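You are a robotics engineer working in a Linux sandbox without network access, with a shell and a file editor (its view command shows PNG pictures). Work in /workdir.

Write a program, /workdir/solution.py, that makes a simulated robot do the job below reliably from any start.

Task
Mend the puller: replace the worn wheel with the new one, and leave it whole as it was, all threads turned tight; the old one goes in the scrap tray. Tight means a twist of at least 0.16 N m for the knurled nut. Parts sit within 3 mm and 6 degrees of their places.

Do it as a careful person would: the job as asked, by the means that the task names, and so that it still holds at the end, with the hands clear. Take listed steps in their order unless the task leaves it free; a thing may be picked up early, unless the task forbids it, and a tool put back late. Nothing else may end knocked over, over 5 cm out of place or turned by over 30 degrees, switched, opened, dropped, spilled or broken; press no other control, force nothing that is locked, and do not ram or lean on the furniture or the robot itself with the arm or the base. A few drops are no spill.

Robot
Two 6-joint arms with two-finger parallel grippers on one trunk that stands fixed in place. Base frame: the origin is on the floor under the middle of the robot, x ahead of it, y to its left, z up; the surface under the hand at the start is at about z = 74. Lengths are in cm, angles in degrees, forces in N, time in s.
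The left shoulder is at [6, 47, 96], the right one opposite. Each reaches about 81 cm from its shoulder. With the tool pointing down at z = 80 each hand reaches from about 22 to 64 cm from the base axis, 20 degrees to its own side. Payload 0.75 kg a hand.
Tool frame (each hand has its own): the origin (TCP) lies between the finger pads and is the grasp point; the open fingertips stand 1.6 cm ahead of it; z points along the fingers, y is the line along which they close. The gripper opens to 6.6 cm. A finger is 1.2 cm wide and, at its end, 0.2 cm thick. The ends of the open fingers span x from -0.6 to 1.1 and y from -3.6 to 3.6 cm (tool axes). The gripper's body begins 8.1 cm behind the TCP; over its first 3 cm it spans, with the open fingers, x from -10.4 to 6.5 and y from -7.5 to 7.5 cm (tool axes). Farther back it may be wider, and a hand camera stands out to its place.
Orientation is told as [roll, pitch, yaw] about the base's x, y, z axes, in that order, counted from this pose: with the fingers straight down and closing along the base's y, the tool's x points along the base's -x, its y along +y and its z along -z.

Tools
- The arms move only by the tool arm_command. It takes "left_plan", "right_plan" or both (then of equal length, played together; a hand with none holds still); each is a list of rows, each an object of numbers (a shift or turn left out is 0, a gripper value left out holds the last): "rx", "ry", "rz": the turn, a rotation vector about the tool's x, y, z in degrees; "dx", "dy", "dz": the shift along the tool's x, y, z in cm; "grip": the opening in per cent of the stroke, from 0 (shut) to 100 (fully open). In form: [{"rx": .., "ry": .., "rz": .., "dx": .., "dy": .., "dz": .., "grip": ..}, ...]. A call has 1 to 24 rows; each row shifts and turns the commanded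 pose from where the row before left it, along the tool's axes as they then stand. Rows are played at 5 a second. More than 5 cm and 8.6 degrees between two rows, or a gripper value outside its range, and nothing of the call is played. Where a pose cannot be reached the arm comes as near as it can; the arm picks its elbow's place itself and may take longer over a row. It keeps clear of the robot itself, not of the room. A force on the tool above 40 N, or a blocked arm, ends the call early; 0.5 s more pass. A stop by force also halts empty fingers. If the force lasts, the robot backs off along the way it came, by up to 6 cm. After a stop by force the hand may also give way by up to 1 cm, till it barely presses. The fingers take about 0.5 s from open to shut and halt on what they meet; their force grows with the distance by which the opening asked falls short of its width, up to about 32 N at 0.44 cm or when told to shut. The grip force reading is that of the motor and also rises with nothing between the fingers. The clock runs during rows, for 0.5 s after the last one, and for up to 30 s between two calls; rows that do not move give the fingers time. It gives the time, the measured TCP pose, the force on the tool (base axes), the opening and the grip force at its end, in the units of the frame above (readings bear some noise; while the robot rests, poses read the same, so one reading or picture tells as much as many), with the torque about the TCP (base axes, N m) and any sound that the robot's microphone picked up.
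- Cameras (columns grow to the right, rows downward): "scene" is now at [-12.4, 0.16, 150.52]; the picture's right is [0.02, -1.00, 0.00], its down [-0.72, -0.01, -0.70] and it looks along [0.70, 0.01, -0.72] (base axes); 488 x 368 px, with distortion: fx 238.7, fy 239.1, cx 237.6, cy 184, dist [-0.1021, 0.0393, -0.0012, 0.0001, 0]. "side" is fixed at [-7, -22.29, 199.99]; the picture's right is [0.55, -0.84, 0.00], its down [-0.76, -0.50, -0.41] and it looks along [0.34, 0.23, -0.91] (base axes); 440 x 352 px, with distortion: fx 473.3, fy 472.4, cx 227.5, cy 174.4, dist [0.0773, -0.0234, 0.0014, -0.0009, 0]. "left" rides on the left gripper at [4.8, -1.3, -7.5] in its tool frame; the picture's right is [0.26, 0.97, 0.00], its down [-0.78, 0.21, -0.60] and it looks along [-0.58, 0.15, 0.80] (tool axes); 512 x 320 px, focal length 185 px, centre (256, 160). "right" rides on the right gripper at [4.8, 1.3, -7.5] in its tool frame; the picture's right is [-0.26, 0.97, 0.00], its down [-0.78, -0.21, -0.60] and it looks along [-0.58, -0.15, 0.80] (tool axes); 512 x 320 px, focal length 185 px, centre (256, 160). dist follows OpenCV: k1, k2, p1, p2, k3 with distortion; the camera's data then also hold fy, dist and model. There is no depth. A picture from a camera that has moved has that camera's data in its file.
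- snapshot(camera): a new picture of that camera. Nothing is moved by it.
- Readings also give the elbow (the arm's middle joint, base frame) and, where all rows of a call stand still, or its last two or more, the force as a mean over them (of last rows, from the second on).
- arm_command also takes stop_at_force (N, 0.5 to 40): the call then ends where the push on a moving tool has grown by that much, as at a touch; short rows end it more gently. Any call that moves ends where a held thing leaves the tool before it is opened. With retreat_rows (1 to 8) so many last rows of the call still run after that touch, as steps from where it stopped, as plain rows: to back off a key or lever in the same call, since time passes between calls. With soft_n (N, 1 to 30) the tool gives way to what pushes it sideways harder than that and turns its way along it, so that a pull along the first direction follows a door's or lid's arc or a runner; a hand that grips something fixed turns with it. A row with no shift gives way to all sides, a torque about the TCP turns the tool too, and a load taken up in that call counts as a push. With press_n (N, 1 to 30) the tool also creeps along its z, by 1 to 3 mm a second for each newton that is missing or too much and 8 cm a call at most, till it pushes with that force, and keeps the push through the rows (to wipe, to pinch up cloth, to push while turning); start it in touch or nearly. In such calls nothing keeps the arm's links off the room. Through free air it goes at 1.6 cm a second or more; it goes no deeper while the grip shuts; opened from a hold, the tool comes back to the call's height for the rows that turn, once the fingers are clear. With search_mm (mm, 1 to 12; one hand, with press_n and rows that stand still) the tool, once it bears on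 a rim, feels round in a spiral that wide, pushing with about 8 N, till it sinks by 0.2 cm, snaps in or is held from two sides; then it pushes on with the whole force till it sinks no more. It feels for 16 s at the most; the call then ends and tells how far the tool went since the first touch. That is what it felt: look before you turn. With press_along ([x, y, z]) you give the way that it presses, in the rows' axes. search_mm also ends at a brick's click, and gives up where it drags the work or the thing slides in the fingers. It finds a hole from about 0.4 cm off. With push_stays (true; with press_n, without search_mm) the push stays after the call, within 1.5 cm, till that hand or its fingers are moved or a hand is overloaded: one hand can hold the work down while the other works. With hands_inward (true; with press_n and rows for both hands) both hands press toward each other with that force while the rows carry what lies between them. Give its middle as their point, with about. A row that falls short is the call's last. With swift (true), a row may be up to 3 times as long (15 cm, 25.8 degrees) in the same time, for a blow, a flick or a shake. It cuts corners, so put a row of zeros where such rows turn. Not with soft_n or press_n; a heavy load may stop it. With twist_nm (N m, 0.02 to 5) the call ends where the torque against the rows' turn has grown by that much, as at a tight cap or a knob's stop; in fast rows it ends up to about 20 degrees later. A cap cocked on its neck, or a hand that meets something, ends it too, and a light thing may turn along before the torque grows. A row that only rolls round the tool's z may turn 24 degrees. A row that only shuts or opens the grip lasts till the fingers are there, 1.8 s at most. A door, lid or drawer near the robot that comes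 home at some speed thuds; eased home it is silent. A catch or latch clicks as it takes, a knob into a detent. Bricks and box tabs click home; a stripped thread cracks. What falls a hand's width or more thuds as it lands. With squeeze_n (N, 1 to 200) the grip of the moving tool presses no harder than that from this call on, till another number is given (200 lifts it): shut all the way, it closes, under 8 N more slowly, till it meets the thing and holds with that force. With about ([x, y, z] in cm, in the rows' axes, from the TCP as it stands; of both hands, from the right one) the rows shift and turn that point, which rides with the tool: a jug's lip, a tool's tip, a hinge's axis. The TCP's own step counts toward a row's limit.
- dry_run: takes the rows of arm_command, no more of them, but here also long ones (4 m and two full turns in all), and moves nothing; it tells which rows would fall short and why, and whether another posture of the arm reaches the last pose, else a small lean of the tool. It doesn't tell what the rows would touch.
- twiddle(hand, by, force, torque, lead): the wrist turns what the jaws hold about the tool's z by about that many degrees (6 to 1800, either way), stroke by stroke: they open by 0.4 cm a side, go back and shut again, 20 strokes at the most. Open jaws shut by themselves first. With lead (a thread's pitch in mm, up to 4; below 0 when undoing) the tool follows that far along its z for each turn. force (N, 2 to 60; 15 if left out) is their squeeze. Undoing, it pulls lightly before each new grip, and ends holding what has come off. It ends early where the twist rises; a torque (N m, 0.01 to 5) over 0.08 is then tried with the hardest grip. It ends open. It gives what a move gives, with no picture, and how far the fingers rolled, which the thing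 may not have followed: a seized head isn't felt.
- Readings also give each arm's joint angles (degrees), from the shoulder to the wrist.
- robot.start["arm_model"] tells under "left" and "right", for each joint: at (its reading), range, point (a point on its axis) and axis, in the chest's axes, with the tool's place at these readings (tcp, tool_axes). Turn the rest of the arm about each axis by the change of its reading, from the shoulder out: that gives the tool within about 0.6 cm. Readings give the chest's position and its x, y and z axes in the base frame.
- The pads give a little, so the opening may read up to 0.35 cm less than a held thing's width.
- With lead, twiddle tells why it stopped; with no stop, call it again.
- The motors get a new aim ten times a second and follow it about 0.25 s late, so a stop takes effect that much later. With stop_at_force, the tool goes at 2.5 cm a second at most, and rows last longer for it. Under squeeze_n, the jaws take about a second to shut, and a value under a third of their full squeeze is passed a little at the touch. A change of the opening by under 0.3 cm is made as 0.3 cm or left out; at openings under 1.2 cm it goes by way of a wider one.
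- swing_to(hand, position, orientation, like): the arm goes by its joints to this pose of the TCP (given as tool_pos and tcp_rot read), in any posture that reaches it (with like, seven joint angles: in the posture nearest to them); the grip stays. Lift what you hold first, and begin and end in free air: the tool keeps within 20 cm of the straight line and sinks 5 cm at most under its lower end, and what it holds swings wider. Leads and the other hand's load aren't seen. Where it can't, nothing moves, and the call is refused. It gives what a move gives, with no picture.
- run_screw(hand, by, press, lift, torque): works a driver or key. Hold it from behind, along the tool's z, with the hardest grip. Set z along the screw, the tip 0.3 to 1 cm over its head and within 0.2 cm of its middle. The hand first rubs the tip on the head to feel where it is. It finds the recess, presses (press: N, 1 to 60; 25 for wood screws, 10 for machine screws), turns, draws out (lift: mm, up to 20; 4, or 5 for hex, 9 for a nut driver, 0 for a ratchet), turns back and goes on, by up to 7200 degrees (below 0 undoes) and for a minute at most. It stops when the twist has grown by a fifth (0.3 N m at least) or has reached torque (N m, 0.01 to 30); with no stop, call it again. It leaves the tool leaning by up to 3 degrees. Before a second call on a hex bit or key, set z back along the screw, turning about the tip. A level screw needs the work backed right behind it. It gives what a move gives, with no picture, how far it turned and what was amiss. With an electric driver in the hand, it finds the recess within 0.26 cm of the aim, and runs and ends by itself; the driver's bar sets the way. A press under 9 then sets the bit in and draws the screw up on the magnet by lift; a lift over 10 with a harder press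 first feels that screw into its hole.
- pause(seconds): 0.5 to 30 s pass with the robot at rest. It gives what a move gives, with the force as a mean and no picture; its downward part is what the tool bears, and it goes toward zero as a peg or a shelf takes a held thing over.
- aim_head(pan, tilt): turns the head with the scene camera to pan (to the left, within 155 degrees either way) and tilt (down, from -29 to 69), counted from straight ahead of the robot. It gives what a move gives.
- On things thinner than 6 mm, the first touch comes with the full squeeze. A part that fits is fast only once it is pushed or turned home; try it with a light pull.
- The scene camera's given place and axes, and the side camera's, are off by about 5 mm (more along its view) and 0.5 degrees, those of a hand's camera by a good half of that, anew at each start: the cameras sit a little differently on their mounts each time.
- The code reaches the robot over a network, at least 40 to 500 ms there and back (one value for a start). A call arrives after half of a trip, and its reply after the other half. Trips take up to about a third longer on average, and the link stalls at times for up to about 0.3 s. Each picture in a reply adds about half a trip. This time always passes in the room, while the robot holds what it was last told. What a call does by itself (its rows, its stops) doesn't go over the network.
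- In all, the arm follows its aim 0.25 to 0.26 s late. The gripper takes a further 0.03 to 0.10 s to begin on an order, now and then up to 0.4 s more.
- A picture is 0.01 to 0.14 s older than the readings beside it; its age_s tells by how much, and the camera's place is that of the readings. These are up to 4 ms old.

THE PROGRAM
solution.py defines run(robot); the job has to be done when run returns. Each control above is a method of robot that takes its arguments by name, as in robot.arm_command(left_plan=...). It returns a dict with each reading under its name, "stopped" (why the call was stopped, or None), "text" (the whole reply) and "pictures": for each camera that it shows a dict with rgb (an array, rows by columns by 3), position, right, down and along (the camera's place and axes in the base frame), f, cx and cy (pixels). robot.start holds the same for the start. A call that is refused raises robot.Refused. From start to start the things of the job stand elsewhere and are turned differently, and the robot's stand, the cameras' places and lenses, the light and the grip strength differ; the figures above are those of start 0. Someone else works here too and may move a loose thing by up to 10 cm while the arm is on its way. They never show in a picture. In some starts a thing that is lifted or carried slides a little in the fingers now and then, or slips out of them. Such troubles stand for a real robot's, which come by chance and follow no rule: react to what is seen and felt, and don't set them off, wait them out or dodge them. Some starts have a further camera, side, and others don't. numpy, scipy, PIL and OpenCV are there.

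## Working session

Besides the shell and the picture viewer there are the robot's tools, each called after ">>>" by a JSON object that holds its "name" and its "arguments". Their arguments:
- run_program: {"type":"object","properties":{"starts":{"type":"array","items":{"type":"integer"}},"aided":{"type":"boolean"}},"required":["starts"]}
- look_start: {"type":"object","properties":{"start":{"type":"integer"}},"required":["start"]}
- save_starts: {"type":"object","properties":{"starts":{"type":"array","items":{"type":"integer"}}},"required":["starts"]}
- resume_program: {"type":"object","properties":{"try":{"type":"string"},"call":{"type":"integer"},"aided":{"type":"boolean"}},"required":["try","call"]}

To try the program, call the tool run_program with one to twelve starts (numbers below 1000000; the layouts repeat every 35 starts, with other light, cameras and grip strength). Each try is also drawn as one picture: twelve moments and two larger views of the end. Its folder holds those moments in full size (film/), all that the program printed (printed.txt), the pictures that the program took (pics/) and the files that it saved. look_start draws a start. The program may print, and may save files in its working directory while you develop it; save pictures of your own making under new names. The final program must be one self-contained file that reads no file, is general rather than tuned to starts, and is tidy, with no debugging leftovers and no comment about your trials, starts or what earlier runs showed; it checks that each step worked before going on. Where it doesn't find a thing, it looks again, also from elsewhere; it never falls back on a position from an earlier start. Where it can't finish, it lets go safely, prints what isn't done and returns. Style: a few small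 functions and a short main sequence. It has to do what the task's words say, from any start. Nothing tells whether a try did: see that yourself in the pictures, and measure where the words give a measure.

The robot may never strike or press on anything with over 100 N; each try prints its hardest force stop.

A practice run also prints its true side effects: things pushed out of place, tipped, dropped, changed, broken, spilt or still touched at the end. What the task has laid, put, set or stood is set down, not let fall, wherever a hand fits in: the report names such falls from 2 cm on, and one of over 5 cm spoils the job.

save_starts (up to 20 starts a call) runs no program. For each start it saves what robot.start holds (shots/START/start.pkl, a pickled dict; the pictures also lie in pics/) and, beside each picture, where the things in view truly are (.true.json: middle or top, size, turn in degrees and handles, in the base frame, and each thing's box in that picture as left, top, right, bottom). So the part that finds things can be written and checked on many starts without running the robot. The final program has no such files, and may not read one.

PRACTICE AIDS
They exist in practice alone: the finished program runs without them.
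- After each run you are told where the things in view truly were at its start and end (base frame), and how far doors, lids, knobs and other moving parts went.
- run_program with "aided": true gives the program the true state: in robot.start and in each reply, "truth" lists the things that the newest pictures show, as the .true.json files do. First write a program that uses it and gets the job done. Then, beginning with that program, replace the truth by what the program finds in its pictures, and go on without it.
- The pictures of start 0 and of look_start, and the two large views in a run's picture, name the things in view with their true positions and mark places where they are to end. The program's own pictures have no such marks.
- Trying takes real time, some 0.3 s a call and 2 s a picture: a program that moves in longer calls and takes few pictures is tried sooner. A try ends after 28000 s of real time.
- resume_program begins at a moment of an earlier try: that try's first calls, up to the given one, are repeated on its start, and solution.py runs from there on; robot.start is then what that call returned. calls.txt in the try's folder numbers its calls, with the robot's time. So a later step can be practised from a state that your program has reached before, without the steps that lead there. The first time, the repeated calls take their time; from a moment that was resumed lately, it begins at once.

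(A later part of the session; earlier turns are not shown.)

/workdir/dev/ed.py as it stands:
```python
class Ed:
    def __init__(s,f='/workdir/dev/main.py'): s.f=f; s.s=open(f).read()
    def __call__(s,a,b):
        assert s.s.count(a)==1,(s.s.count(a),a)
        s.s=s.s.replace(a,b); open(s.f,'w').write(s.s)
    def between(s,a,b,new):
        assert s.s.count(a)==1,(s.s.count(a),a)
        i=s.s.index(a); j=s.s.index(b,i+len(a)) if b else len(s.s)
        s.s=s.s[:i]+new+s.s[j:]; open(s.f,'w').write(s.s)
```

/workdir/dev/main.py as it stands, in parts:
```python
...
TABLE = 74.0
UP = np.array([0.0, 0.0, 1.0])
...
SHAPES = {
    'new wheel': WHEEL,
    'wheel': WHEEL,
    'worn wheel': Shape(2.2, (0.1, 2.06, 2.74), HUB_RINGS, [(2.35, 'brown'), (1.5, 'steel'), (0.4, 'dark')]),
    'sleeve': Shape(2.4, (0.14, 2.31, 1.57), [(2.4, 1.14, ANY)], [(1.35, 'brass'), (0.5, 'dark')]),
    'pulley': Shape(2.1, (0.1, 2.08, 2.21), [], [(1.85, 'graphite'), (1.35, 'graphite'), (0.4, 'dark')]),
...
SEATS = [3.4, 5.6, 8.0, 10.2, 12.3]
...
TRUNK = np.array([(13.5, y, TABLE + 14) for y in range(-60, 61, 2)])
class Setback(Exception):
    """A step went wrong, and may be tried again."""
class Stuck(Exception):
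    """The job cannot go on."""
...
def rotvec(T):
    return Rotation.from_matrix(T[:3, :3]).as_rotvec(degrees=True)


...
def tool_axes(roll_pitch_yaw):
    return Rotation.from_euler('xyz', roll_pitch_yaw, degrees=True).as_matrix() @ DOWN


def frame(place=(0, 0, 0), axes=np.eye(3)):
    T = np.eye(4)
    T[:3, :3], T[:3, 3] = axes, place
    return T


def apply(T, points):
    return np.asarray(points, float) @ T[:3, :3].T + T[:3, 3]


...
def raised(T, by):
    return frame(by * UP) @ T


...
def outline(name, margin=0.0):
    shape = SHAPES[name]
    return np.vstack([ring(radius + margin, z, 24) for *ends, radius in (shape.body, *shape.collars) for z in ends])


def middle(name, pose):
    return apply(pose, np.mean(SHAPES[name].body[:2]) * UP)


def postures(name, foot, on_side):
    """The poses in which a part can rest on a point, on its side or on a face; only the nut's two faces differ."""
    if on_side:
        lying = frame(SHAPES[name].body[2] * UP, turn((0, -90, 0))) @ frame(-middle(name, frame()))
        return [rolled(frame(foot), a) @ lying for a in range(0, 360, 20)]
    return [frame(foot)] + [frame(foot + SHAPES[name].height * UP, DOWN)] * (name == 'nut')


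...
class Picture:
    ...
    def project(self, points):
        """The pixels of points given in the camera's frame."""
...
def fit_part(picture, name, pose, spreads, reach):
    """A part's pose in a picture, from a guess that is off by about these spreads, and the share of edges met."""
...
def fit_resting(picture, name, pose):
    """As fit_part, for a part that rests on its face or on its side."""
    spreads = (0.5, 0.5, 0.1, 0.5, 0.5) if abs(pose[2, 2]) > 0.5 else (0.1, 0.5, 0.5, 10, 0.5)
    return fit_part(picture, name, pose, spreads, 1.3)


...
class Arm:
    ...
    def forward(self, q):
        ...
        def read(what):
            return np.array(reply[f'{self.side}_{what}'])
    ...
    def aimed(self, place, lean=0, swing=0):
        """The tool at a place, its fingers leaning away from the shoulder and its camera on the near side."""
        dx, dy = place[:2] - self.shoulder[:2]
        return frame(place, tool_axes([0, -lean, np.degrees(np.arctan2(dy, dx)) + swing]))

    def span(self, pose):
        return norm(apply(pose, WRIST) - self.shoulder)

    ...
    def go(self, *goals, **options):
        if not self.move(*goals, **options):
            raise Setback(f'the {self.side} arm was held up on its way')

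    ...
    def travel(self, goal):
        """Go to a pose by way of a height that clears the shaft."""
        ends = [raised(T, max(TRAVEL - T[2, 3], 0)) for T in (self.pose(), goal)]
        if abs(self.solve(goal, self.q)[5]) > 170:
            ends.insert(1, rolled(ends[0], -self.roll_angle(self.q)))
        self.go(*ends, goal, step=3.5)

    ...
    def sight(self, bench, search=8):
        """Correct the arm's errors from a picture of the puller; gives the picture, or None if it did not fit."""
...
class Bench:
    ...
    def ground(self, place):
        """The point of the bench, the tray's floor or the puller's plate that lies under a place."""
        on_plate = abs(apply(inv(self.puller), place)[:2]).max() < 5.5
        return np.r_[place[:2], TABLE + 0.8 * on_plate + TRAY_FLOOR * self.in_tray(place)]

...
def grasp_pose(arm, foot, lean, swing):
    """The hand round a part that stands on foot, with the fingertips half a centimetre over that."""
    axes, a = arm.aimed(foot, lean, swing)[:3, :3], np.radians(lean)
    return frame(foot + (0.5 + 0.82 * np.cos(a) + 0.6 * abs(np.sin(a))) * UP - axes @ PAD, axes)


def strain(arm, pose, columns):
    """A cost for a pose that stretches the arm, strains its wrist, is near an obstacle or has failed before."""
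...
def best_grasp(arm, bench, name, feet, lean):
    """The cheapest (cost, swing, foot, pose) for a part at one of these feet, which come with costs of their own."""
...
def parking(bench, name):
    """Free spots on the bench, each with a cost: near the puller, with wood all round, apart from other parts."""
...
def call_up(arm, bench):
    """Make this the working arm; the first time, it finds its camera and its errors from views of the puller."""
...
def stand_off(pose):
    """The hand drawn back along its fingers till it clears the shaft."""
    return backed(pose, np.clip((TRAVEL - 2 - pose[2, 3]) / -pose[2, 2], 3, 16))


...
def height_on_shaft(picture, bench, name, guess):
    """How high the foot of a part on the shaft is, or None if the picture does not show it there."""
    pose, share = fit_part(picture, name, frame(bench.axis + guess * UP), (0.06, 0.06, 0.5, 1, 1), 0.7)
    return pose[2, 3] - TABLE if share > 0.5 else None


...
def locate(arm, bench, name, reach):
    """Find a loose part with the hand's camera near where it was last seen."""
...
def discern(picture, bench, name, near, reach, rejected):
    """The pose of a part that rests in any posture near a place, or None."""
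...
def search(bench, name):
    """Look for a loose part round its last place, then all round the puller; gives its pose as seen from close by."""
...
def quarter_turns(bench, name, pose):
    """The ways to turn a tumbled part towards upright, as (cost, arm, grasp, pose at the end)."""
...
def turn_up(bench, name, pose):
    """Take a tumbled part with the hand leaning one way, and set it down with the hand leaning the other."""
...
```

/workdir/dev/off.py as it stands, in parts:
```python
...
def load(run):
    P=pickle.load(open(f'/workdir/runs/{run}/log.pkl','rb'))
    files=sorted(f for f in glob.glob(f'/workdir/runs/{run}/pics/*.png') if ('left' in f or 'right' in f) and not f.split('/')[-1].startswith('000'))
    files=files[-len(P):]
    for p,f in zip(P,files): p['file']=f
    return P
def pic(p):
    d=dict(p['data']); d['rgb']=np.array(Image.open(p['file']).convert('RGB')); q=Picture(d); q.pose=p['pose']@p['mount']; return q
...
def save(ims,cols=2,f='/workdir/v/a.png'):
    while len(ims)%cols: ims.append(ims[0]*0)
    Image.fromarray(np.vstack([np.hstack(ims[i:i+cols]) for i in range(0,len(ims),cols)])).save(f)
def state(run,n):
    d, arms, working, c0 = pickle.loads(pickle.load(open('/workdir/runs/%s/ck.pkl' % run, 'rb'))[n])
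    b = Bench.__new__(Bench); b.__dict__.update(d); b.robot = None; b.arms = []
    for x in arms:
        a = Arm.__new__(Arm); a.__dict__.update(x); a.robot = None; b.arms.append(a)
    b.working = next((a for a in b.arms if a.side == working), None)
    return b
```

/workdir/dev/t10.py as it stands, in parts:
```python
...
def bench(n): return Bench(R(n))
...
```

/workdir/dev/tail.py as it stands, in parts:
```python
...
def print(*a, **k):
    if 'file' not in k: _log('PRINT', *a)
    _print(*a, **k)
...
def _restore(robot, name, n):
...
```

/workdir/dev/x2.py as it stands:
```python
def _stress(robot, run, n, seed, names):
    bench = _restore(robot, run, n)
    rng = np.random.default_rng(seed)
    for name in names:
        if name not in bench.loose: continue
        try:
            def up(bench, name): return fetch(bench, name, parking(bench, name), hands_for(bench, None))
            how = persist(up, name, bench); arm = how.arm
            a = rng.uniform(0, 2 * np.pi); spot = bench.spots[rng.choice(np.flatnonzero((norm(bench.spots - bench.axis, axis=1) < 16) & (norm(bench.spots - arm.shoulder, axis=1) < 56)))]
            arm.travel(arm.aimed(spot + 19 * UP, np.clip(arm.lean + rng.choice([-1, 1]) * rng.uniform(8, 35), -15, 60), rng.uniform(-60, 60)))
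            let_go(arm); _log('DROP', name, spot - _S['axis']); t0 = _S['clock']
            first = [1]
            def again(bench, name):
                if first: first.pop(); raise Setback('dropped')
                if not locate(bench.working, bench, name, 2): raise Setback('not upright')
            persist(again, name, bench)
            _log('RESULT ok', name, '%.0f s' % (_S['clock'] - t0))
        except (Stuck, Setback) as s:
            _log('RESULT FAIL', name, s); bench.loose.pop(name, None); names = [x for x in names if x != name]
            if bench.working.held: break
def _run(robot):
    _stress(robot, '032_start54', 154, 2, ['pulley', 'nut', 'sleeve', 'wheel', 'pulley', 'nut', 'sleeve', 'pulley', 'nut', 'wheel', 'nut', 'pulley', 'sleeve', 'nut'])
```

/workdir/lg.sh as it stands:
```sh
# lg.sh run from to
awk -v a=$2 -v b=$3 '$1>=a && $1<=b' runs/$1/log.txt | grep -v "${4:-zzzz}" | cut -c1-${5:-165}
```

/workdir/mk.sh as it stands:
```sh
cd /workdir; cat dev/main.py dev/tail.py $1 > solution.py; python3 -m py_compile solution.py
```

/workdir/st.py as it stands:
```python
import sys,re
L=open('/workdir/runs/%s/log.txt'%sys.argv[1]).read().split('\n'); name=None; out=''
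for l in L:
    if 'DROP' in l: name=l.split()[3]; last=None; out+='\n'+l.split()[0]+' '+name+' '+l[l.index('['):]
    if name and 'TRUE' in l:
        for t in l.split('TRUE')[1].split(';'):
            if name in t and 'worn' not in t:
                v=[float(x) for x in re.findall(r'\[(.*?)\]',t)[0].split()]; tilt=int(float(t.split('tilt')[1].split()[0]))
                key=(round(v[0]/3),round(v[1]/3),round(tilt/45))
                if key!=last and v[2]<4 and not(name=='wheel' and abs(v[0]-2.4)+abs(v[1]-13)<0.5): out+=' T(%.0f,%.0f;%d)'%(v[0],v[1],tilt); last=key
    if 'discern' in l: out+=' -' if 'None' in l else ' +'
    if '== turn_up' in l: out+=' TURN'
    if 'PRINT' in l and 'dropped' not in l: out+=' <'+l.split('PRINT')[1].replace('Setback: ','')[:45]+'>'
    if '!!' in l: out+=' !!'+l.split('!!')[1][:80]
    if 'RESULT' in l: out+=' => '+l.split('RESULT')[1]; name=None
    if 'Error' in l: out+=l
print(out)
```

```bash
cd /workdir; python3 - <<'E'
import sys
sys.path.insert(0,'/workdir/dev')
from ed import Ed
e=Ed()
e.between('''def height_on_shaft(picture''','''def locate(arm''','''def height_on_shaft(picture, bench, name, seat, above=0.0):
    """How high the foot of a part on the shaft is, or None if the picture does not show it on or over its seat."""
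    pose, share = fit_part(picture, name, frame(bench.axis + (seat + above) * UP), (0.06, 0.06, 0.5, 1, 1), 0.7)
    return pose[2, 3] - TABLE if share > 0.5 and pose[2, 3] - TABLE > seat - 0.45 else None


def check_seated(arm, bench):
    """Draw the open hand back and see that the stack's top part sits in its place."""
    name, seat = bench.stack[-1], SEATS[len(bench.stack) - 1]
    arm.go(stand_off(arm.pose()), stand_off(arm.pose()) @ frame((2.5, 0, 0)), step=1.5)
    picture = arm.sight(bench)
    height = picture and height_on_shaft(picture, bench, name, seat)
    if not height or height > seat + 0.45:
        raise Setback(f'the {name} is not seen in its place')


''')
e('''    seat = SEATS[len(bench.stack)] + 0.5 * (name == 'nut')
''','''    seat = SEATS[len(bench.stack)]
''')
e('''None if arm.held else height_on_shaft(picture, bench, name, seat)''','''None if arm.held else height_on_shaft(picture, bench, name, seat, 0.5 * (name == 'nut'))''')
E
sh mk.sh dev/x2.py
```

```text
(no output)
```

>>> {"name": "resume_program", "arguments": {"try": "032_start54", "call": 154, "aided": true}}

```text
start 54: the program ran to its end; ended at 567 s after 171 calls; force stops 0; side effects: puller wheel1 was dropped, not set down; puller spacer was dropped, not set down; puller pulley was dropped, not set down; puller nut was dropped, not set down; picture: runs/038_start54/film.png
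truly, at the start (base frame, cm): wheel middle [40.9, 13.5, 75.1], turned -174.0 degrees; spacer sleeve middle [38.5, 0.5, 80.8], turned -90.0 degrees; wheel middle [38.5, 0.5, 83.1], turned -90.0 degrees; toothed pulley middle [38.5, 0.5, 85.2], turned -90.0 degrees; knurled nut middle [38.5, 0.5, 87.3], turned -90.0 degrees; worn wheel middle [38.5, 0.5, 78.5], turned -90.0 degrees; scrap tray top [39.5, -14.7, 74.4], turned -90.0 degrees; binding thread cone middle [28.5, -29.2, 82.4], turned -40.0 degrees; binding thread cone middle [41.0, -29.2, 82.4], turned 10.0 degrees; scrap tray middle [39.5, -14.7, 75.5], turned -90.0 degrees; binding thread cone middle [53.5, -29.2, 82.4], turned -90.0 degrees; square post middle [50.0, -39.7, 86.6], turned -90.0 degrees
truly, at the end (base frame, cm): wheel middle [40.9, 13.5, 75.1], turned -174.0 degrees; spacer sleeve middle [26.9, 4.3, 75.6], turned 5.0 degrees; wheel middle [33.5, 9.6, 75.1], turned -6.0 degrees; toothed pulley middle [32.8, -8.7, 75.0], turned 129.0 degrees; knurled nut middle [30.9, 5.9, 75.4], turned -7.0 degrees; worn wheel middle [40.7, -14.3, 75.5], turned -119.0 degrees; scrap tray top [40.5, -14.6, 74.4], turned -96.0 degrees; scrap tray middle [40.5, -14.6, 75.5], turned -96.0 degrees; binding thread cone middle [41.0, -29.2, 82.4], turned 10.0 degrees; binding thread cone middle [28.5, -29.2, 82.4], turned -40.0 degrees; puller leaflet middle [64.9, 0.7, 87.3], turned -88.0 degrees; binding thread cone middle [53.5, -29.2, 82.4], turned -90.0 degrees; square post middle [50.0, -39.7, 86.6], turned -90.0 degrees; square post middle [56.0, -39.7, 86.6], turned -90.0 degrees; post holder middle [53.0, -39.7, 75.6], turned 0.0 degrees
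truly, parts that move: door lever turns from 0 (shut) to 40 (open) degrees: -0 at the start, -0 to -0 on the way, -0 at the end
Setback: dropped.
Setback: dropped.
Setback: dropped.
Setback: the wheel slipped out of the fingers.
Setback: dropped.
Setback: the left arm was held up on its way.
Setback: the left arm was held up on its way.
Setback: the right arm was held up on its way.
Setback: dropped.
Setback: dropped.
KeyError: 'sleeve'
```

```bash
cd /workdir; python3 st.py 038_start54 | sed "s/ !! \['heard[^]]*\]//g"
```

```text
164 pulley [-12.   -7.5   0. ] T(-16,-8;0) + + =>  ok pulley 13 s
184 nut [-6. 12.  0.] T(-9,3;0) - - + + TURN =>  FAIL nut the nut has fallen over where no hand can right it
206 sleeve [-12.   10.5   0. ] T(-13,7;0) + + =>  ok sleeve 11 s !! ['stopped in row 4 (left hand): the held thing left the tool; the commanded pos < the wheel slipped out of the fingers.> + +
243 wheel [-7.5 10.5  0. ] T(-5,9;0) + + =>  ok wheel 11 s !! ["left hand out of reach, approached as far as the arm can: row 3 (row 3: the a < the left arm was held up on its way.> + + !! ["left hand out of reach, approached as far as the arm can: row 3 (row 3: the a < the left arm was held up on its way.> + + !! ["right hand out of reach, approached as far as the arm can: row 3 (row 3: the  < the right arm was held up on its way.> + +
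299 pulley [ -9.  -10.5   0. ] T(-6,-9;0) + + =>  ok pulley 13 s
320 sleeve [-10.5  -6.    0. ] T(-12,4;90)KeyError: 'sleeve' < KeyError: 'sleeve'>325  566 PRINT KeyError: 'sleeve'
```

```bash
cd /workdir; sh lg.sh 038_start54 324 325 "match\|move" 120 | grep "fit_part\|height"; grep "TRUE.*knurled" runs/038_start54/log.txt | sed 's/.*knurled nut/nut/' | cut -c1-50 | tail -3; sh lg.sh 038_start54 184 200 "match\|move\|fit_part\|TRUE" 120; cat > dev/t8.py <<'E'
from off import *
ims=[]
for p in load('038_start54'):
    if 190<=p['n']<=197:
        q=pic(p); c=np.array([31.25,5.7,75.4]); uv=q.project(apply(inv(q.pose),c)); d=norm(c-q.pose[:3,3])
        u,v=np.rint(uv).astype(int); r=int(5*185/d); im=np.pad(q.rgb,((90,90),(90,90),(0,0)))
        ims.append(cv2.resize(im[v+90-r:v+90+r,u+90-r:u+90+r].astype(np.uint8),(200,200),interpolation=cv2.INTER_CUBIC))
        for S in ((0.5,0.5,0.1,0.5,0.5),(0.5,0.5,0.3,10,10),(0.5,0.5,0.4,15,15)):
            print(p['n'],S[3],*['%.2f/%.0f'%(s,np.degrees(np.arccos(T[2,2]))) for T,s in (fit_part(q,'nut',T0,S,1.3) for T0 in postures('nut',c*(1,1,0)+(0,0,74),False))],end='  ')
        print()
save(ims,4)
E
cd dev; python3 t8.py
```

```text
324  566    fit_part sleeve -> ([39.31  0.11 77.4 ],0.55)
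324  566    height_on_shaft sleeve -> 3.40
nut [-8.7  3.4  0. ] tilt 0 yaw -9.0
nut [-8.7  5.   0. ] tilt 0 yaw -16.0
nut [-7.6  5.4  0.4] tilt 21 yaw -7.0
184  328    !! ['heard: thud']
184  328    grip 100 6.59 0.0
184  328 DROP nut [-6. 12.  0.]
184  328 PRINT Setback: dropped.
184  328 == recover  nut
185  329    grip 100 6.59 0.1
188  334    fit9 share 0.90 [-0.05  0.1   0.05  0.07 -0.14 -0.07 -0.05 -0.05 -0.02]
188  334    height_on_shaft nut -> None
188  334 == search  nut
190  336    discern nut -> None
192  340    discern nut -> None
194  345    discern nut -> [33.46  5.65 75.82]
194  345    plan nut -> (7.37,left,40,0,[34.77  5.66 74.  ],[35.05  6.24 76.28])
196  350    discern nut -> [31.14  4.82 75.84]
196  350 == turn_up  nut [31.14  4.82 75.84]
196  350 RESULT FAIL nut the nut has fallen over where no hand can right it
196  350    plan sleeve -> (9.24,left,20,0,[31.81 10.61 74.  ],[31.83 10.95 76.42])
196  350 == pick_up left  sleeve 20 0
190 0.5 0.48/0 0.42/180  190 10 0.40/3 0.54/154  190 15 0.44/8 0.58/150  
192 0.5 0.39/0 0.42/180  192 10 0.41/11 0.48/175  192 15 0.61/22 0.43/176  
194 0.5 0.77/0 0.34/180  194 10 0.85/3 0.51/154  194 15 0.88/3 0.49/152  
196 0.5 0.88/0 0.55/180  196 10 0.83/1 0.50/162  196 15 0.83/1 0.51/163  
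```

View /workdir/v/a.png

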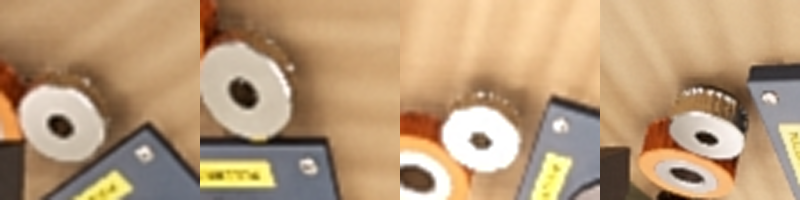

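```bash
cd /workdir; sh lg.sh 038_start54 243 292 "match\|fit_part\|TRUE\|grip\|discern\|height\|fit9\|plan" 175 | grep -B1 -A1 "!!\|== pick" | grep -v "^--\|PRINT" | cut -c1-175 | sed 's/hand out of reach, approached as far as the arm can//' | head -24
```

```text
243  429    !! ['heard: thud']
243  429 DROP wheel [-7.5 10.5  0. ]
252  440 RESULT ok wheel 11 s
252  440 == pick_up left  pulley 20 -60
253  445    l move [-12.91  -5.67  12.75] miss [-0.28 -0.04 -0.16] 0.7 F [ 1.1 -0.6  2.5] w 6.59
255  447    l move [-14.75  -7.01   6.17] miss [ 0.13  0.23 -0.07] 0.7 F [-0.7  3.   1.1] w 6.59
257  449    !! ["left : row 3 (row 3: the arm would meet the robot's body; short by 0.4 cm and 0.0 degrees)"]
257  449    l move [-15.33  -7.57   3.82] miss [ 0.24 -0.04  0.5 ] 0.4 F [-1.7  7.4  2. ] w 6.59
262  460    l move [-11.95  -3.84  11.9 ] miss [-0.01  0.02  0.29] 0.5 F [ 1.  -0.6  2.6] w 6.59
263  460 == pick_up left  pulley 20 -60
264  464    l move [-13.07  -5.19  12.75] miss [-0.2  -0.17  0.05] 0.3 F [ 1.  -1.6  2.6] w 6.59
266  465    l move [-14.75  -6.99   6.17] miss [ 0.11 -0.04 -0.02] 0.4 F [-2.3  6.3  2.6] w 6.59
268  467    !! ["left : row 3 (row 3: the arm would meet the robot's body; short by 0.6 cm and 0.0 degrees)"]
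268  467    l move [-15.33  -7.6    3.82] miss [ 0.36 -0.01  0.84] 0.6 F [-0.7  2.7  2.2] w 6.59
274  483    r move [-12.5 -13.1  11.9] miss [ 0.04 -0.1  -0.14] 0.7 F [1.2 0.3 3.1] w 6.57
275  483 == pick_up right  pulley 0 -45
277  491    r move [-15.65  -8.75  13.32] miss [ 0.21  0.   -0.02] 0.4 F [0.8 0.1 2.7] w 6.57
281  494    r move [-15.87  -8.62   3.82] miss [-0.04  0.08 -0.03] 0.4 F [-0.5  0.1  3. ] w 6.57
282  496    !! ["right : row 3 (row 3: the arm would meet the robot's body; short by 0.3 cm and 0.0 degrees)"]
282  496    r move [-15.87  -8.62   2.32] miss [ 0.07 -0.09  0.29] 0.3 F [-0.8 -0.3  2.1] w 6.57
287  507    r move [-12.47 -13.62  11.9 ] miss [-0.04  0.03  0.11] 0.4 F [ 1.1 -0.4  2.3] w 6.57
288  507 == pick_up right  pulley 20 60
289  511    r move [-13.27 -12.1   12.75] miss [-0.11 -0.01  0.05] 0.2 F [-0.2 -0.2  2.3] w 6.57
```

```bash
cd /workdir; python3 - <<'E'
import sys
sys.path.insert(0,'/workdir/dev')
from ed import Ed
e=Ed()
e('''axis=2).min(1) > 3.5]''','''axis=2).min(1) > SHAPES[name].body[2] + 0.4]''')
e.between('''def fit_resting(picture''','''# ---------------------------------------------------------------- an arm''','''def fit_resting(picture, name, pose):
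    """As fit_part, for a part that rests on its side or on a face, flat or propped up on something."""
    if abs(pose[2, 2]) < 0.5:
        return fit_part(picture, name, pose, (0.1, 0.5, 0.5, 10, 0.5), 1.3)
    flat, share = fit_part(picture, name, pose, (0.5, 0.5, 0.1, 0.5, 0.5), 1.3)
    propped, better = fit_part(picture, name, raised(pose, 0.3), (0.5, 0.5, 0.3, 12, 12), 1.3)
    return (propped, better - 0.1) if better - 0.1 > share else (flat, share)


''')
e('''def height_on_shaft(picture, bench, name, seat, above=0.0):''','''def height_on_shaft(picture, bench, name, seat, above=0.0, least=0.5):''')
e('''if share > 0.5 and pose[2, 3] - TABLE > seat''','''if share > least and pose[2, 3] - TABLE > seat''')
e('''seat, 0.5 * (name == 'nut'))''','''seat, 0.5 * (name == 'nut'), 0.6)''')
e('''            if pose[2, 2] > 0.9:''','''            if pose[2, 2] > 0.8:''')
e.between('''def quarter_turns(bench''','''def turn_up(''','''def ways_to_turn(bench, name, pose):
    """The ways to turn a tumbled part towards upright, or else to move it clear, as (cost, arm, grasp, end pose)."""
    foot, columns = middle(name, pose) - 1.2 * UP, bench.columns(name, True)
    foot[2] = max(foot[2], bench.ground(foot)[2])
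    for arm in bench.arms:
        for lean, end_lean, extra in ((-35, 45, 0), (45, -35, 0), (10, 10, 30)):
            cost, _, _, end = best_grasp(arm, bench, name, parking(bench, name), end_lean)
            for swing in range(-110, 111, 2):
                grasp = grasp_pose(arm, foot, lean, swing)
                turned = end @ inv(grasp) @ pose
                if abs(grasp[:3, 1] @ pose[:3, 2]) < 0.02 and (name != 'nut' or turned[2, 2] > pose[2, 2] - 0.5):
                    lowered = raised(end, TABLE - apply(turned, outline(name))[:, 2].min())
                    yield cost + extra + strain(arm, grasp, columns) + (swing / 45) ** 2, arm, grasp, lowered


''')
e('''min(quarter_turns(bench, name, pose), key=lambda option: option[0])''','''min(ways_to_turn(bench, name, pose), key=lambda option: option[0])''')
E
sed -i 's/154, 2, \[/154, 3, [/' dev/x2.py; sh mk.sh dev/x2.py; cd dev; python3 t6.py 2>/dev/null
```

```text
sleeve 16 up [0.77 0.8  0.88] up-side [0.07 0.19 0.19 0.23 0.26 0.26] up-inv [0.77 0.79 0.8 ]
pulley 17 up [0.9  0.94 0.97] up-side [0.36 0.36 0.38 0.39 0.39 0.41] up-inv [0.9  0.93 0.94]
nut 17 up [0.79 0.83 0.89] up-side [0.23 0.3  0.3  0.3  0.3  0.33] up-inv [0.35 0.36 0.38]
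wheel 35 up [0.85 0.87 0.9 ] up-side [0.26 0.3  0.37 0.39 0.41 0.41] up-inv [0.85 0.85 0.86]
```

>>> {"name": "resume_program", "arguments": {"try": "032_start54", "call": 154, "aided": true}}

```text
start 54: the program ran to its end; ended at 1407 s after 577 calls; force stops 4, the hardest at 41 N; side effects: puller spacer on the floor; puller wheel1 is still touched; puller wheel1 was dropped, not set down; puller spacer was dropped, not set down; puller pulley was dropped, not set down; puller nut was dropped, not set down; picture: runs/039_start54/film.png
truly, at the start (base frame, cm): wheel middle [40.9, 13.5, 75.1], turned -174.0 degrees; spacer sleeve middle [38.5, 0.5, 80.8], turned -90.0 degrees; wheel middle [38.5, 0.5, 83.1], turned -90.0 degrees; toothed pulley middle [38.5, 0.5, 85.2], turned -90.0 degrees; knurled nut middle [38.5, 0.5, 87.3], turned -90.0 degrees; worn wheel middle [38.5, 0.5, 78.5], turned -90.0 degrees; scrap tray top [39.5, -14.7, 74.4], turned -90.0 degrees; binding thread cone middle [28.5, -29.2, 82.4], turned -40.0 degrees; binding thread cone middle [41.0, -29.2, 82.4], turned 10.0 degrees; scrap tray middle [39.5, -14.7, 75.5], turned -90.0 degrees; binding thread cone middle [53.5, -29.2, 82.4], turned -90.0 degrees; square post middle [50.0, -39.7, 86.6], turned -90.0 degrees
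truly, at the end (base frame, cm): 
truly, parts that move: door lever turns from 0 (shut) to 40 (open) degrees: -0 at the start, -0 to -0 on the way, -0 at the end
Setback: dropped.
Setback: dropped.
Setback: dropped.
Setback: dropped.
Setback: dropped.
Setback: dropped.
Setback: the left arm was held up on its way.
Setback: the left arm was held up on its way.
Setback: not upright.
Setback: the pulley is not where it was.
Setback: the fingers did not close on the pulley.
Setback: the fingers did not close on the pulley.
Setback: the pulley is not where it was.
Setback: the left arm was held up on its way.
Setback: the left arm was held up on its way.
Setback: dropped.
Setback: the nut is not where it was.
Setback: dropped.
Setback: the right arm was held up on its way.
Setback: the left arm was held up on its way.
Setback: the left arm was held up on its way.
Setback: the right arm was held up on its way.
Setback: dropped.
Setback: the right arm was held up on its way.
Setback: the right arm was held up on its way.
Setback: the left arm was held up on its way.
Setback: the left arm was held up on its way.
Setback: the left arm was held up on its way.
Setback: the left arm was held up on its way.
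```

```bash
cd /workdir; python3 st.py 039_start54 | sed "s/ !! \['heard[^]]*\]//g; s/ !! \[.[^<]*</ </g"
```

```text
164 pulley [-12.  -6.   0.] T(-12,-3;140) + - + + =>  ok pulley 33 s
192 nut [-10.5   4.5   0. ] T(-12,16;180) + + TURN T(9,21;0) + + =>  ok nut 45 s
228 sleeve [-12.    1.5   0. ] T(-67,-1;90) T(-69,-6;90) + - + - + - + + - - - + - + - + - + - + - + - + - - + - =>  FAIL sleeve the sleeve is not to be found
315 wheel [-10.5  -4.5   0. ] T(-17,-9;180) + - + + =>  ok wheel 30 s
340 pulley [-12.   -1.5   0. ] T(-3,7;18) + + =>  ok pulley 12 s
361 nut [-12.    4.5   0. ] T(-12,2;90) + + TURN < the left arm was held up on its way.> + + TURN < the left arm was held up on its way.> + + TURN T(-11,12;90) + + < not upright.> + + + =>  ok nut 89 s < the pulley is not where it was.> + + < the fingers did not close on the pulley.> + + TURN < the fingers did not close on the pulley.> + + < the pulley is not where it was.> + - + + < the left arm was held up on its way.> + + < the left arm was held up on its way.> + +
502 pulley [-7.5  9.   0. ] T(-0,17;90) + + TURN + + =>  ok pulley 42 s < the nut is not where it was.> + + TURN + +
566 nut [-10.5   1.5   0. ] + + =>  ok nut 16 s < the right arm was held up on its way.> + + < the left arm was held up on its way.> + + < the left arm was held up on its way.> + + < the right arm was held up on its way.> + +
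641 wheel [-9.   7.5  0. ] + + TURN < the right arm was held up on its way.> - + + TURN < the right arm was held up on its way.> - + + TURN < the left arm was held up on its way.> - - + + TURN < the left arm was held up on its way.> - - + + TURN < the left arm was held up on its way.> < the left arm was held up on its way.> =>  FAIL wheel the wheel could not be moved
```

```bash
cd /workdir; python3 - <<'E'
import re
L=open('runs/039_start54/log.txt').read().split('\n')
step=''
for i,l in enumerate(L):
    if '== ' in l: step=l.split('== ')[1][:34]
    if '!!' in l and 'heard' not in l[:22]:
        m=L[i+1]
        print(l.split()[0],step,'|',re.sub(r'hand out of reach, approached as far as the arm can|the arm would |row \d+','',l.split('!!')[1])[3:75],'|',m[m.find('move')+4:m.find('move')+52])
E
grep "TRUE" runs/039_start54/log.txt | awk '$1>=360 && $1<=720' | grep -o "^ *[0-9]*\|knurled nut [^;]*\|toothed pulley [^;]*\|[E;] wheel [^;]*" | grep -v "2\.[3-5] 13\." | sed 's/ yaw.*//; s/knurled //; s/toothed //; s/[E;] wheel/wheel/' | tr -s ' ' | tr '\n' ' ' | cut -c1-1500
```

```text
374 turn_up  nut [28.01  0.59 75.77] | left :  (: meet the robot's body; short by 0.8 cm and 0.0 degrees)"] |  [-11.68   3.48   3.79] miss [-0.18  1.8   1.94]
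385 turn_up  nut [27.99  0.6  75.78] | left :  (: meet the robot's body; short by 0.8 cm and 0.0 degrees)"] |  [-11.67   3.54   3.8 ] miss [-0.25  1.43  1.86]
472 pick_up left  pulley 0 30 | left :  (: meet the robot's body; short by 0.6 cm and 0.0 degrees)"] |  [-14.55   3.72   3.82] miss [-0.08  0.04  1.45]
484 pick_up left  pulley 10 -60 | left :  (: meet the robot's body; short by 0.4 cm and 0.0 degrees)"] |  [-14.28   3.96   2.4 ] miss [0.17 0.06 1.28] 0.
582 pick_up right  wheel 30 60 | right :  (: meet the robot's body; short by 0.4 cm and 0.0 degrees)"] |  [-16.51 -10.1    2.38] miss [ 0.29 -0.15  0.59]
594 pick_up left  wheel 30 -60 | left :  (: meet the robot's body; short by 0.4 cm and 0.0 degrees)"] |  [-16.2   -8.24   3.68] miss [0.38 0.42 1.07] 0.
607 pick_up left  wheel 30 -60 | left :  (: meet the robot's body; short by 0.4 cm and 0.0 degrees)"] |  [-16.19  -8.27   3.68] miss [0.52 0.45 1.07] 0.
620 pick_up right  wheel 30 60 | right :  (: meet the robot's body; short by 0.4 cm and 0.0 degrees)"] |  [-16.5  -10.1    2.38] miss [ 0.32 -0.38  0.72]
657 turn_up  wheel [20.95 -1.37 76.66] | right :  (: meet the robot's body; short by 0.5 cm and 0.0 degrees)", 's |  [-18.14  -1.27   5.04] miss [6.09 0.05 4.37] 7.
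671 turn_up  wheel [21.01 -1.38 76.67] | right :  (: meet the robot's body; short by 0.5 cm and 0.0 degrees)", 's |  [-18.17  -1.29   5.02] miss [ 5.61 -0.15  3.6 ]
686 turn_up  wheel [21.01 -1.4  76.65] | left :  (: meet the robot's body; short by 0.4 cm and 0.0 degrees)", 'st |  [-18.36  -1.54   4.98] miss [ 6.1  -0.11  5.  ]
705 turn_up  wheel [20.95 -1.3  76.68] | left :  (: meet the robot's body; short by 1.0 cm and 1.0 degrees)", 'st |  [-18.33  -1.54   5.01] miss [6.27 0.03 4.78] 7.
728 turn_up  wheel [20.98 -1.32 76.68] | left :  (: meet the robot's body; short by 0.8 cm and 0.0 degrees)"] |  [-18.85  -1.33   6.66] miss [ 0.    0.   -2.97]
729 recover  wheel | left :  (: meet the robot's body; short by 1.4 cm and 0.0 degrees)"] |  [-18.85  -1.33  19.5 ] miss [  0.06  -0.09 -15.
731 recover  wheel | left :  (: meet the robot's body; short by 3.4 cm and 0.0 degrees)"] |  [-3.56  5.02 22.54] miss [-15.24  -6.43 -18.36]
365 nut [-11.6 1.5 0.9] tilt 90 405 nut [-11.1 11.7 0.9] tilt 90 438 pulley [-3.4 6.7 0.75] tilt 23 451 pulley [-7.4 6.5 0.55] tilt 17 457 pulley [-14.5 3.7 -0.05] tilt 0 506 pulley [-0.2 17.4 1.25] tilt 90 
```

```bash
cd /workdir; cat > dev/x3.py <<'E'

def _run(robot):
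    bench = _restore(robot, '032_start54', 154)
    arm = bench.arms[0]; call_up(arm, bench); out = []
    arm.travel(arm.aimed(np.array([32, 5, 96.]), 10))
    def ok(T):
        last, rows = arm.forward(arm.q)[0], []
        for G in (frame((6, 0, 12)) @ T, frame((6, 0, 0)) @ T, T):
            r = inv(last) @ G; last = G
            rows.append(dict(zip(('dx', 'dy', 'dz', 'rx', 'ry', 'rz'), np.r_[r[:3, 3], rotvec(r)].tolist())))
        return 'every row is in reach' in robot.r.dry_run(left_plan=rows)['text']
    for z in (76.4, 79):
      for lean in (-35, 0, 20, 45):
        for h in (-140, -110, -90, -60, -30, 0, 30):
            lo, hi = 12, 36
            for _ in range(6):
                m = (lo + hi) / 2
                if ok(frame((m, 2, z), tool_axes([0, -lean, h]))): hi = m
                else: lo = m
            out.append((z, lean, h, hi))
    pickle.dump(out, open('probe.pkl', 'wb'))
E
sh mk.sh dev/x3.py
```

```text
(no output)
```

>>> {"name": "resume_program", "arguments": {"try": "032_start54", "call": 154}}

```text
start 54: the program ran to its end; ended at 328 s after 338 calls; force stops 0; side effects: none; picture: runs/040_start54/film.png
truly, at the start (base frame, cm): wheel middle [40.9, 13.5, 75.1], turned -174.0 degrees; spacer sleeve middle [38.5, 0.5, 80.8], turned -90.0 degrees; wheel middle [38.5, 0.5, 83.1], turned -90.0 degrees; toothed pulley middle [38.5, 0.5, 85.2], turned -90.0 degrees; knurled nut middle [38.5, 0.5, 87.3], turned -90.0 degrees; worn wheel middle [38.5, 0.5, 78.5], turned -90.0 degrees; scrap tray top [39.5, -14.7, 74.4], turned -90.0 degrees; binding thread cone middle [28.5, -29.2, 82.4], turned -40.0 degrees; binding thread cone middle [41.0, -29.2, 82.4], turned 10.0 degrees; scrap tray middle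 [39.5, -14.7, 75.5], turned -90.0 degrees; binding thread cone middle [53.5, -29.2, 82.4], turned -90.0 degrees; square post middle [50.0, -39.7, 86.6], turned -90.0 degrees
truly, at the end (base frame, cm): wheel middle [40.9, 13.5, 75.1], turned -174.0 degrees; spacer sleeve middle [49.0, 9.3, 75.2], turned -74.0 degrees; wheel middle [28.1, 1.9, 75.1], turned -98.0 degrees; toothed pulley middle [28.6, -7.1, 75.0], turned -60.0 degrees; knurled nut middle [31.2, 15.0, 75.0], turned 45.0 degrees; worn wheel middle [39.9, -14.3, 75.5], turned -114.0 degrees; scrap tray top [39.6, -14.6, 74.4], turned -90.0 degrees; binding thread cone middle [28.5, -29.2, 82.4], turned -40.0 degrees; scrap tray middle [39.6, -14.6, 75.5], turned -90.0 degrees; binding thread cone middle [41.0, -29.2, 82.4], turned 10.0 degrees; square post middle [50.0, -39.7, 86.6], turned -90.0 degrees; puller leaflet middle [64.9, 0.7, 87.3], turned -88.0 degrees; square post middle [56.0, -39.7, 86.6], turned -90.0 degrees; binding thread cone middle [53.5, -29.2, 82.4], turned -90.0 degrees; thread guide bar middle [27.0, -58.2, 75.8], turned -90.0 degrees; bar rest middle [27.0, -58.2, 74.7], turned -90.0 degrees
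```

```bash
cd /workdir; python3 - <<'E'
import pickle,numpy as np
o=np.array(pickle.load(open('runs/040_start54/probe.pkl','rb')))
print(o[:7,2]); print(np.c_[o[::7,:2],o[:,3].reshape(-1,7)].round(1))
E
```

```text
[-140. -110.  -90.  -60.  -30.    0.   30.]
[[ 76.4 -35.   31.1  36.   36.   36.   36.   18.8  20.6]
 [ 76.4   0.   23.2  24.   23.6  24.   22.9  20.2  22.9]
 [ 76.4  20.   22.1  23.2  24.8  25.9  25.9  26.6  24.8]
 [ 76.4  45.   20.6  23.2  25.1  31.5  28.1  28.1  28.1]
 [ 79.  -35.   31.1  36.   36.   36.   36.   19.1  21. ]
 [ 79.    0.   22.9  23.6  23.2  23.6  22.1  19.5  22.1]
 [ 79.   20.   21.8  22.9  23.6  24.8  24.   21.8  24.4]
 [ 79.   45.   21.   22.5  24.4  31.5  27.4  28.1  26.2]]
```

```bash
cd /workdir; cat plans.sh; sh plans.sh > /tmp/p0.txt 2>&1; python3 - <<'E'
import sys
sys.path.insert(0,'/workdir/dev')
from ed import Ed
e=Ed()
e('''TRUNK = np.array([(13.5, y, TABLE + 14) for y in range(-60, 61, 2)])''','''# The robot's own stand, with the room that the arms keep round it.
STAND = np.array([(x, y, TABLE + z) for x, z in ((13.5, 14), (14.5, 6), (16.5, 2.5)) for y in range(-60, 61, 2)])''')
e('''(TRUNK, 3)''','''(STAND, 3)''')
e('''    if cost > 500:
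        raise Stuck(f'the {name} has fallen''','''    if cost > 200:
        raise Stuck(f'the {name} has fallen''')
E
sh plans.sh > /tmp/p1.txt 2>&1; wc /tmp/p0.txt; diff /tmp/p0.txt /tmp/p1.txt | grep -c "^>"; diff /tmp/p0.txt /tmp/p1.txt | cut -c1-230 | head -8
```

```text
cd /workdir
OMP_NUM_THREADS=1 python3 dev/t14.py $(seq 0 17) > /tmp/o_0.txt & OMP_NUM_THREADS=1 python3 dev/t14.py $(seq 18 34) > /tmp/o_1.txt; wait
cat /tmp/o_0.txt /tmp/o_1.txt | awk '{m=0; for(i=5;i<=NF;i++){ if (match($i,/\([0-9]+\)/)){v=substr($i,RSTART+1,RLENGTH-2)+0; if(v>m)m=v} if ($i~/NONE|SHIFT/) m=99}; if (m>14) print "\n" $0; else printf "%s:%s ", $1,$4}'
  2  50 418 /tmp/p0.txt
1
2c2
< 10 1s clear 81.0 nut:l0/0(7) pul:l0/0(6) whe:l30/-45(11) sle:l30/-45(12) wor:l30/-60(10) SHIFT:l10/60(48)[28.2  35.95] new:l30/-75(25) sle:l30/45(5) whe:l30/45(4) pul:l0/-15(2) nut:l0/0(0)
---
> 10 2s clear 81.0 nut:l0/0(7) pul:l0/0(6) whe:l30/-45(11) sle:l30/-45(12) wor:l30/-60(10) SHIFT:l10/60(48)[28.2  35.95] new:l30/-75(25) sle:l30/45(5) whe:l30/45(4) pul:l0/-15(2) nut:l0/0(0)
```

```bash
cd /workdir; n=$(grep -m1 "plan new" runs/032_start55/log.txt | awk '{print $1}'); echo $n; sed -i "s/'032_start54', 154, 3/'032_start55', $n, 4/; s/ & (norm(bench.spots - arm.shoulder/ \& (bench.spots[:, 0] > 31) \& (norm(bench.spots - arm.shoulder/" dev/x2.py; sh mk.sh dev/x2.py; grep -c "> 31" dev/x2.py
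```

```text
136
1
```

>>> {"name": "resume_program", "arguments": {"try": "032_start55", "call": 136, "aided": true}}

```text
start 55: the program ran to its end; ended at 500 s after 152 calls; force stops 0; side effects: puller wheel1 is still touched; puller spacer was dropped, not set down; puller pulley was dropped, not set down; puller nut was dropped, not set down; picture: runs/041_start55/film.png
truly, at the start (base frame, cm): wheel middle [31.4, 12.5, 75.1], turned 115.0 degrees; wheel middle [43.5, 15.5, 83.1], turned -90.0 degrees; toothed pulley middle [43.5, 15.5, 85.2], turned -90.0 degrees; knurled nut middle [43.5, 15.5, 87.3], turned -90.0 degrees; worn wheel middle [43.5, 15.5, 78.5], turned -90.0 degrees; scrap tray top [44.5, 0.3, 74.4], turned -90.0 degrees; binding thread cone middle [33.5, -14.2, 82.4], turned -40.0 degrees; binding thread cone middle [46.0, -14.2, 82.4], turned 10.0 degrees; scrap tray middle [44.5, 0.3, 75.5], turned -90.0 degrees; binding thread cone middle [58.5, -14.2, 82.4], turned -90.0 degrees; square post middle [55.0, -24.7, 86.6], turned -90.0 degrees; puller leaflet middle [65.8, 14.6, 87.3], turned -82.0 degrees; square post middle [61.0, -24.7, 86.6], turned -90.0 degrees
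truly, at the end (base frame, cm): wheel middle [31.4, 12.5, 75.1], turned 115.0 degrees; spacer sleeve middle [43.4, 24.7, 75.2], turned 111.0 degrees; wheel middle [34.3, 10.5, 93.2], turned -127.0 degrees; toothed pulley middle [54.2, 14.7, 76.3], turned -48.0 degrees; knurled nut middle [31.1, 21.8, 75.9], turned -176.0 degrees; worn wheel middle [44.6, 0.9, 75.5], turned -30.0 degrees; scrap tray top [44.5, 0.4, 74.4], turned -89.0 degrees; scrap tray middle [44.5, 0.4, 75.5], turned -89.0 degrees; binding thread cone middle [33.5, -14.2, 82.4], turned -40.0 degrees; binding thread cone middle [46.0, -14.2, 82.4], turned 10.0 degrees; puller leaflet middle [65.9, 14.6, 87.3], turned -83.0 degrees; thread guide bar middle [32.0, -43.2, 75.8], turned -90.0 degrees; bar rest middle [32.0, -43.2, 74.7], turned -90.0 degrees; square post middle [55.0, -24.7, 86.6], turned -90.0 degrees; binding thread cone middle [58.5, -14.2, 82.4], turned -90.0 degrees; thread stand foot middle [45.0, -43.2, 79.7], turned -90.0 degrees
truly, parts that move: door lever turns from 0 (shut) to 40 (open) degrees: -0 at the start, -0 to -0 on the way, -0 at the end
Setback: dropped.
Setback: dropped.
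Setback: the nut is not where it was.
Setback: dropped.
Setback: the wheel is not where it was.
```

```bash
cd /workdir; python3 st.py 041_start55 | sed "s/ !! \['heard[^]]*\]//g; s/ !! \[.[^<]*</ </g"
```

```text
146 pulley [ 4.5 13.5  0. ] T(11,-1;90) - + + TURN =>  FAIL pulley the pulley has fallen over where no hand can right it
166 nut [-9.  9.  0.] T(-11,22;180) + + TURN T(4,11;90) + + TURN T(-5,12;90) + + TURN < the nut is not where it was.> + + TURN T(-12,6;90) + - + + TURN =>  FAIL nut the nut has fallen over where no hand can right it
247 sleeve [-10.5  12.    0. ] T(-0,9;180) + - + + =>  ok sleeve 37 s < the wheel is not where it was.> + + !! ["left hand out of reach, approached as far as the arm can: row 11 (row 11: the =>  FAIL wheel the left arm was held up on its way
```

```bash
cd /workdir; sh lg.sh 041_start55 166 228 "match\|fit_part\|fit9\|plan\|height\|search\|grip 100" 400 | sed 's/TRUE.*knurled nut/TRUE nut/; s/;.*//' | grep -v "TRUE [^n]" | grep -v "move.*w 6" | cut -c1-110 | head -44; cat > dev/t9.py <<'E'
from off import *
b=state('041_start55',157)
import re
L=[l for l in open('/workdir/runs/041_start55/log.txt') if 'turn_up  pulley' in l]; print(L)
p=[p for p in load('041_start55') if p['n']==int(L[0].split()[0])][0]
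T=discern(pic(p),b,'pulley',np.array([54.2,14.7,74])+np.r_[b.axis[:2]-(43.5,15.5),0],3,[]); print(T[:3,2:].T)
for c,a,g,e in ways_to_turn(b,'pulley',T): print(round(c),a.side,g[:3,2],round(a.span(g)))
E
cd dev; python3 t9.py
```

```text
166  284    !! ['heard: thud']
166  284 DROP nut [-9.  9.  0.]
166  284 PRINT Setback: dropped.
166  284 == recover  nut
170  289    TRUE nut [-10.9  21.8   0. ] tilt 180 yaw -68.0
172  291    discern nut -> [32.2  37.15 74.01]
174  295    discern nut -> [32.32 37.29 76.01]
174  295 == turn_up  nut [32.32 37.29 76.01]
181  307    grip 0 3.63 31.1
182  309    l move [-10.41  21.46   5.33] miss [-0.08  0.13 -0.17] 0.4 F [ 4.3 -1.3 -5.8] w 3.63
184  315    l move [ 2.73 11.15  5.73] miss [0.16 0.02 0.23] 0.3 F [-3.2  1.2  1.3] w 3.63
185  317    l move [ 2.73 11.15  2.73] miss [-0.11 -0.01  0.05] 0.2 F [-2.8 -0.5  1.7] w 3.63
189  324    TRUE nut [ 3.9 10.8  0.9] tilt 90 yaw -154.0
189  324    discern nut -> [47.97 24.77 75.82]
191  328    discern nut -> [46.73 26.97 75.76]
191  328 == turn_up  nut [46.73 26.97 75.76]
198  338    grip 0 3.67 30.9
199  339    l move [ 4.05 10.41  5.9 ] miss [-0.23  0.11 -0.48] 0.6 F [ 3.1  0.1 -5.4] w 3.67
200  344    l move [-4.67 11.97  6.01] miss [ 0.25 -0.13  0.38] 0.7 F [ 0.6 -0.8  2.3] w 3.64
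201  346    l move [-4.67 11.97  3.01] miss [-0.15  0.11  0.03] 0.2 F [-1.9  0.8  7.3] w 3.64
205  354    TRUE nut [-5.1 12.2  0.9] tilt 90 yaw -81.0
205  354    discern nut -> [37.25 27.5  75.82]
207  357    discern nut -> [37.27 27.53 75.79]
207  357 == turn_up  nut [37.27 27.53 75.79]
209  362 PRINT Setback: the nut is not where it was.
209  362 == recover  nut
213  367    discern nut -> [37.24 27.52 75.81]
215  371    discern nut -> [37.24 27.49 75.8 ]
215  371 == turn_up  nut [37.24 27.49 75.8 ]
222  381    grip 0 3.7 30.2
223  383    l move [-4.79 12.17  6.09] miss [-0.27  0.04 -0.16] 0.5 F [-0.4 -0.9 -5.3] w 3.70
225  389    l move [-12.01   6.17   6.01] miss [0.04 0.19 0.19] 0.4 F [0.5 0.1 0.1] w 3.70
226  391    l move [-12.01   6.17   3.01] miss [ 0.09 -0.04  0.11] 0.3 F [-1.1  2.9 10.3] w 3.70
227  392    l move [-11.93   6.14   3.32] miss [-0.08  0.04 -0.21] 0.5 F [ 2.6 -2.3 -3.9] w 3.70
['156  267 == turn_up  pulley [53.28 13.71 76.2 ]\n']
[[-0.74 -0.67  0.  ]
 [54.91 15.16 76.17]]
463 left [ 0.43  0.38 -0.82] 56
1017 left [-0.43 -0.38 -0.82] 62
1010 left [-0.53 -0.47 -0.71] 64
393 left [ 0.53  0.47 -0.71] 57
518 left [-0.13 -0.12 -0.98] 59
445 left [ 0.13  0.12 -0.98] 57
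1015 right [-0.43 -0.38 -0.82] 90
1017 right [ 0.53  0.47 -0.71] 64
1060 right [ 0.13  0.12 -0.98] 74
```

```bash
cd /workdir; cat > dev/t9.py <<'E'
from off import *
P=load('041_start55')
for n in (174,191,215):
    b=state('041_start55',n); p=[p for p in P if p['n']==n][0]
    T=discern(pic(p),b,'nut',b.loose['nut'],3,[]); print(n,T[:3,2:].T.ravel())
    O=sorted(ways_to_turn(b,'nut',T),key=lambda o:o[0])
    print('  ',[(round(c),a.side[0],round(float(g[2,0]),1)) for c,a,g,e in O[:6]],'ends',[round(best_grasp(b.arms[0],b,'nut',parking(b,'nut'),l)[0]) for l in (-35,10,45)])
E
cd dev; python3 t9.py
```

```text
174 [-0.   -0.   -1.   32.32 37.29 76.01]
   [(18, 'l', 0.6), (18, 'l', 0.6), (18, 'l', 0.6), (18, 'l', 0.6), (18, 'l', 0.6), (18, 'l', 0.6)] ends [4, 4, 18]
191 [ 0.49 -0.87  0.   46.73 26.98 75.76]
   [(45, 'l', -0.2), (355, 'l', 0.6), (1032, 'r', -0.7), (1066, 'r', -0.2)] ends [4, 4, 18]
215 [ 0.98  0.19 -0.   37.24 27.48 75.8 ]
   [(40, 'l', -0.2), (54, 'l', 0.6), (1017, 'r', 0.6), (1066, 'r', -0.2)] ends [4, 5, 18]
```

```bash
cd /workdir; python3 - <<'E'
import sys
sys.path.insert(0,'/workdir/dev')
from ed import Ed
e=Ed()
e('(10, 10, 30))','(10, 10, 80))')
e('''        for _ in range(4):
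            pose = search(bench, name)''','''        for _ in range(5):
            pose = search(bench, name)''')
E
sh mk.sh; cp dev/main.py dev/main_v41.py
```

```text
(no output)
```

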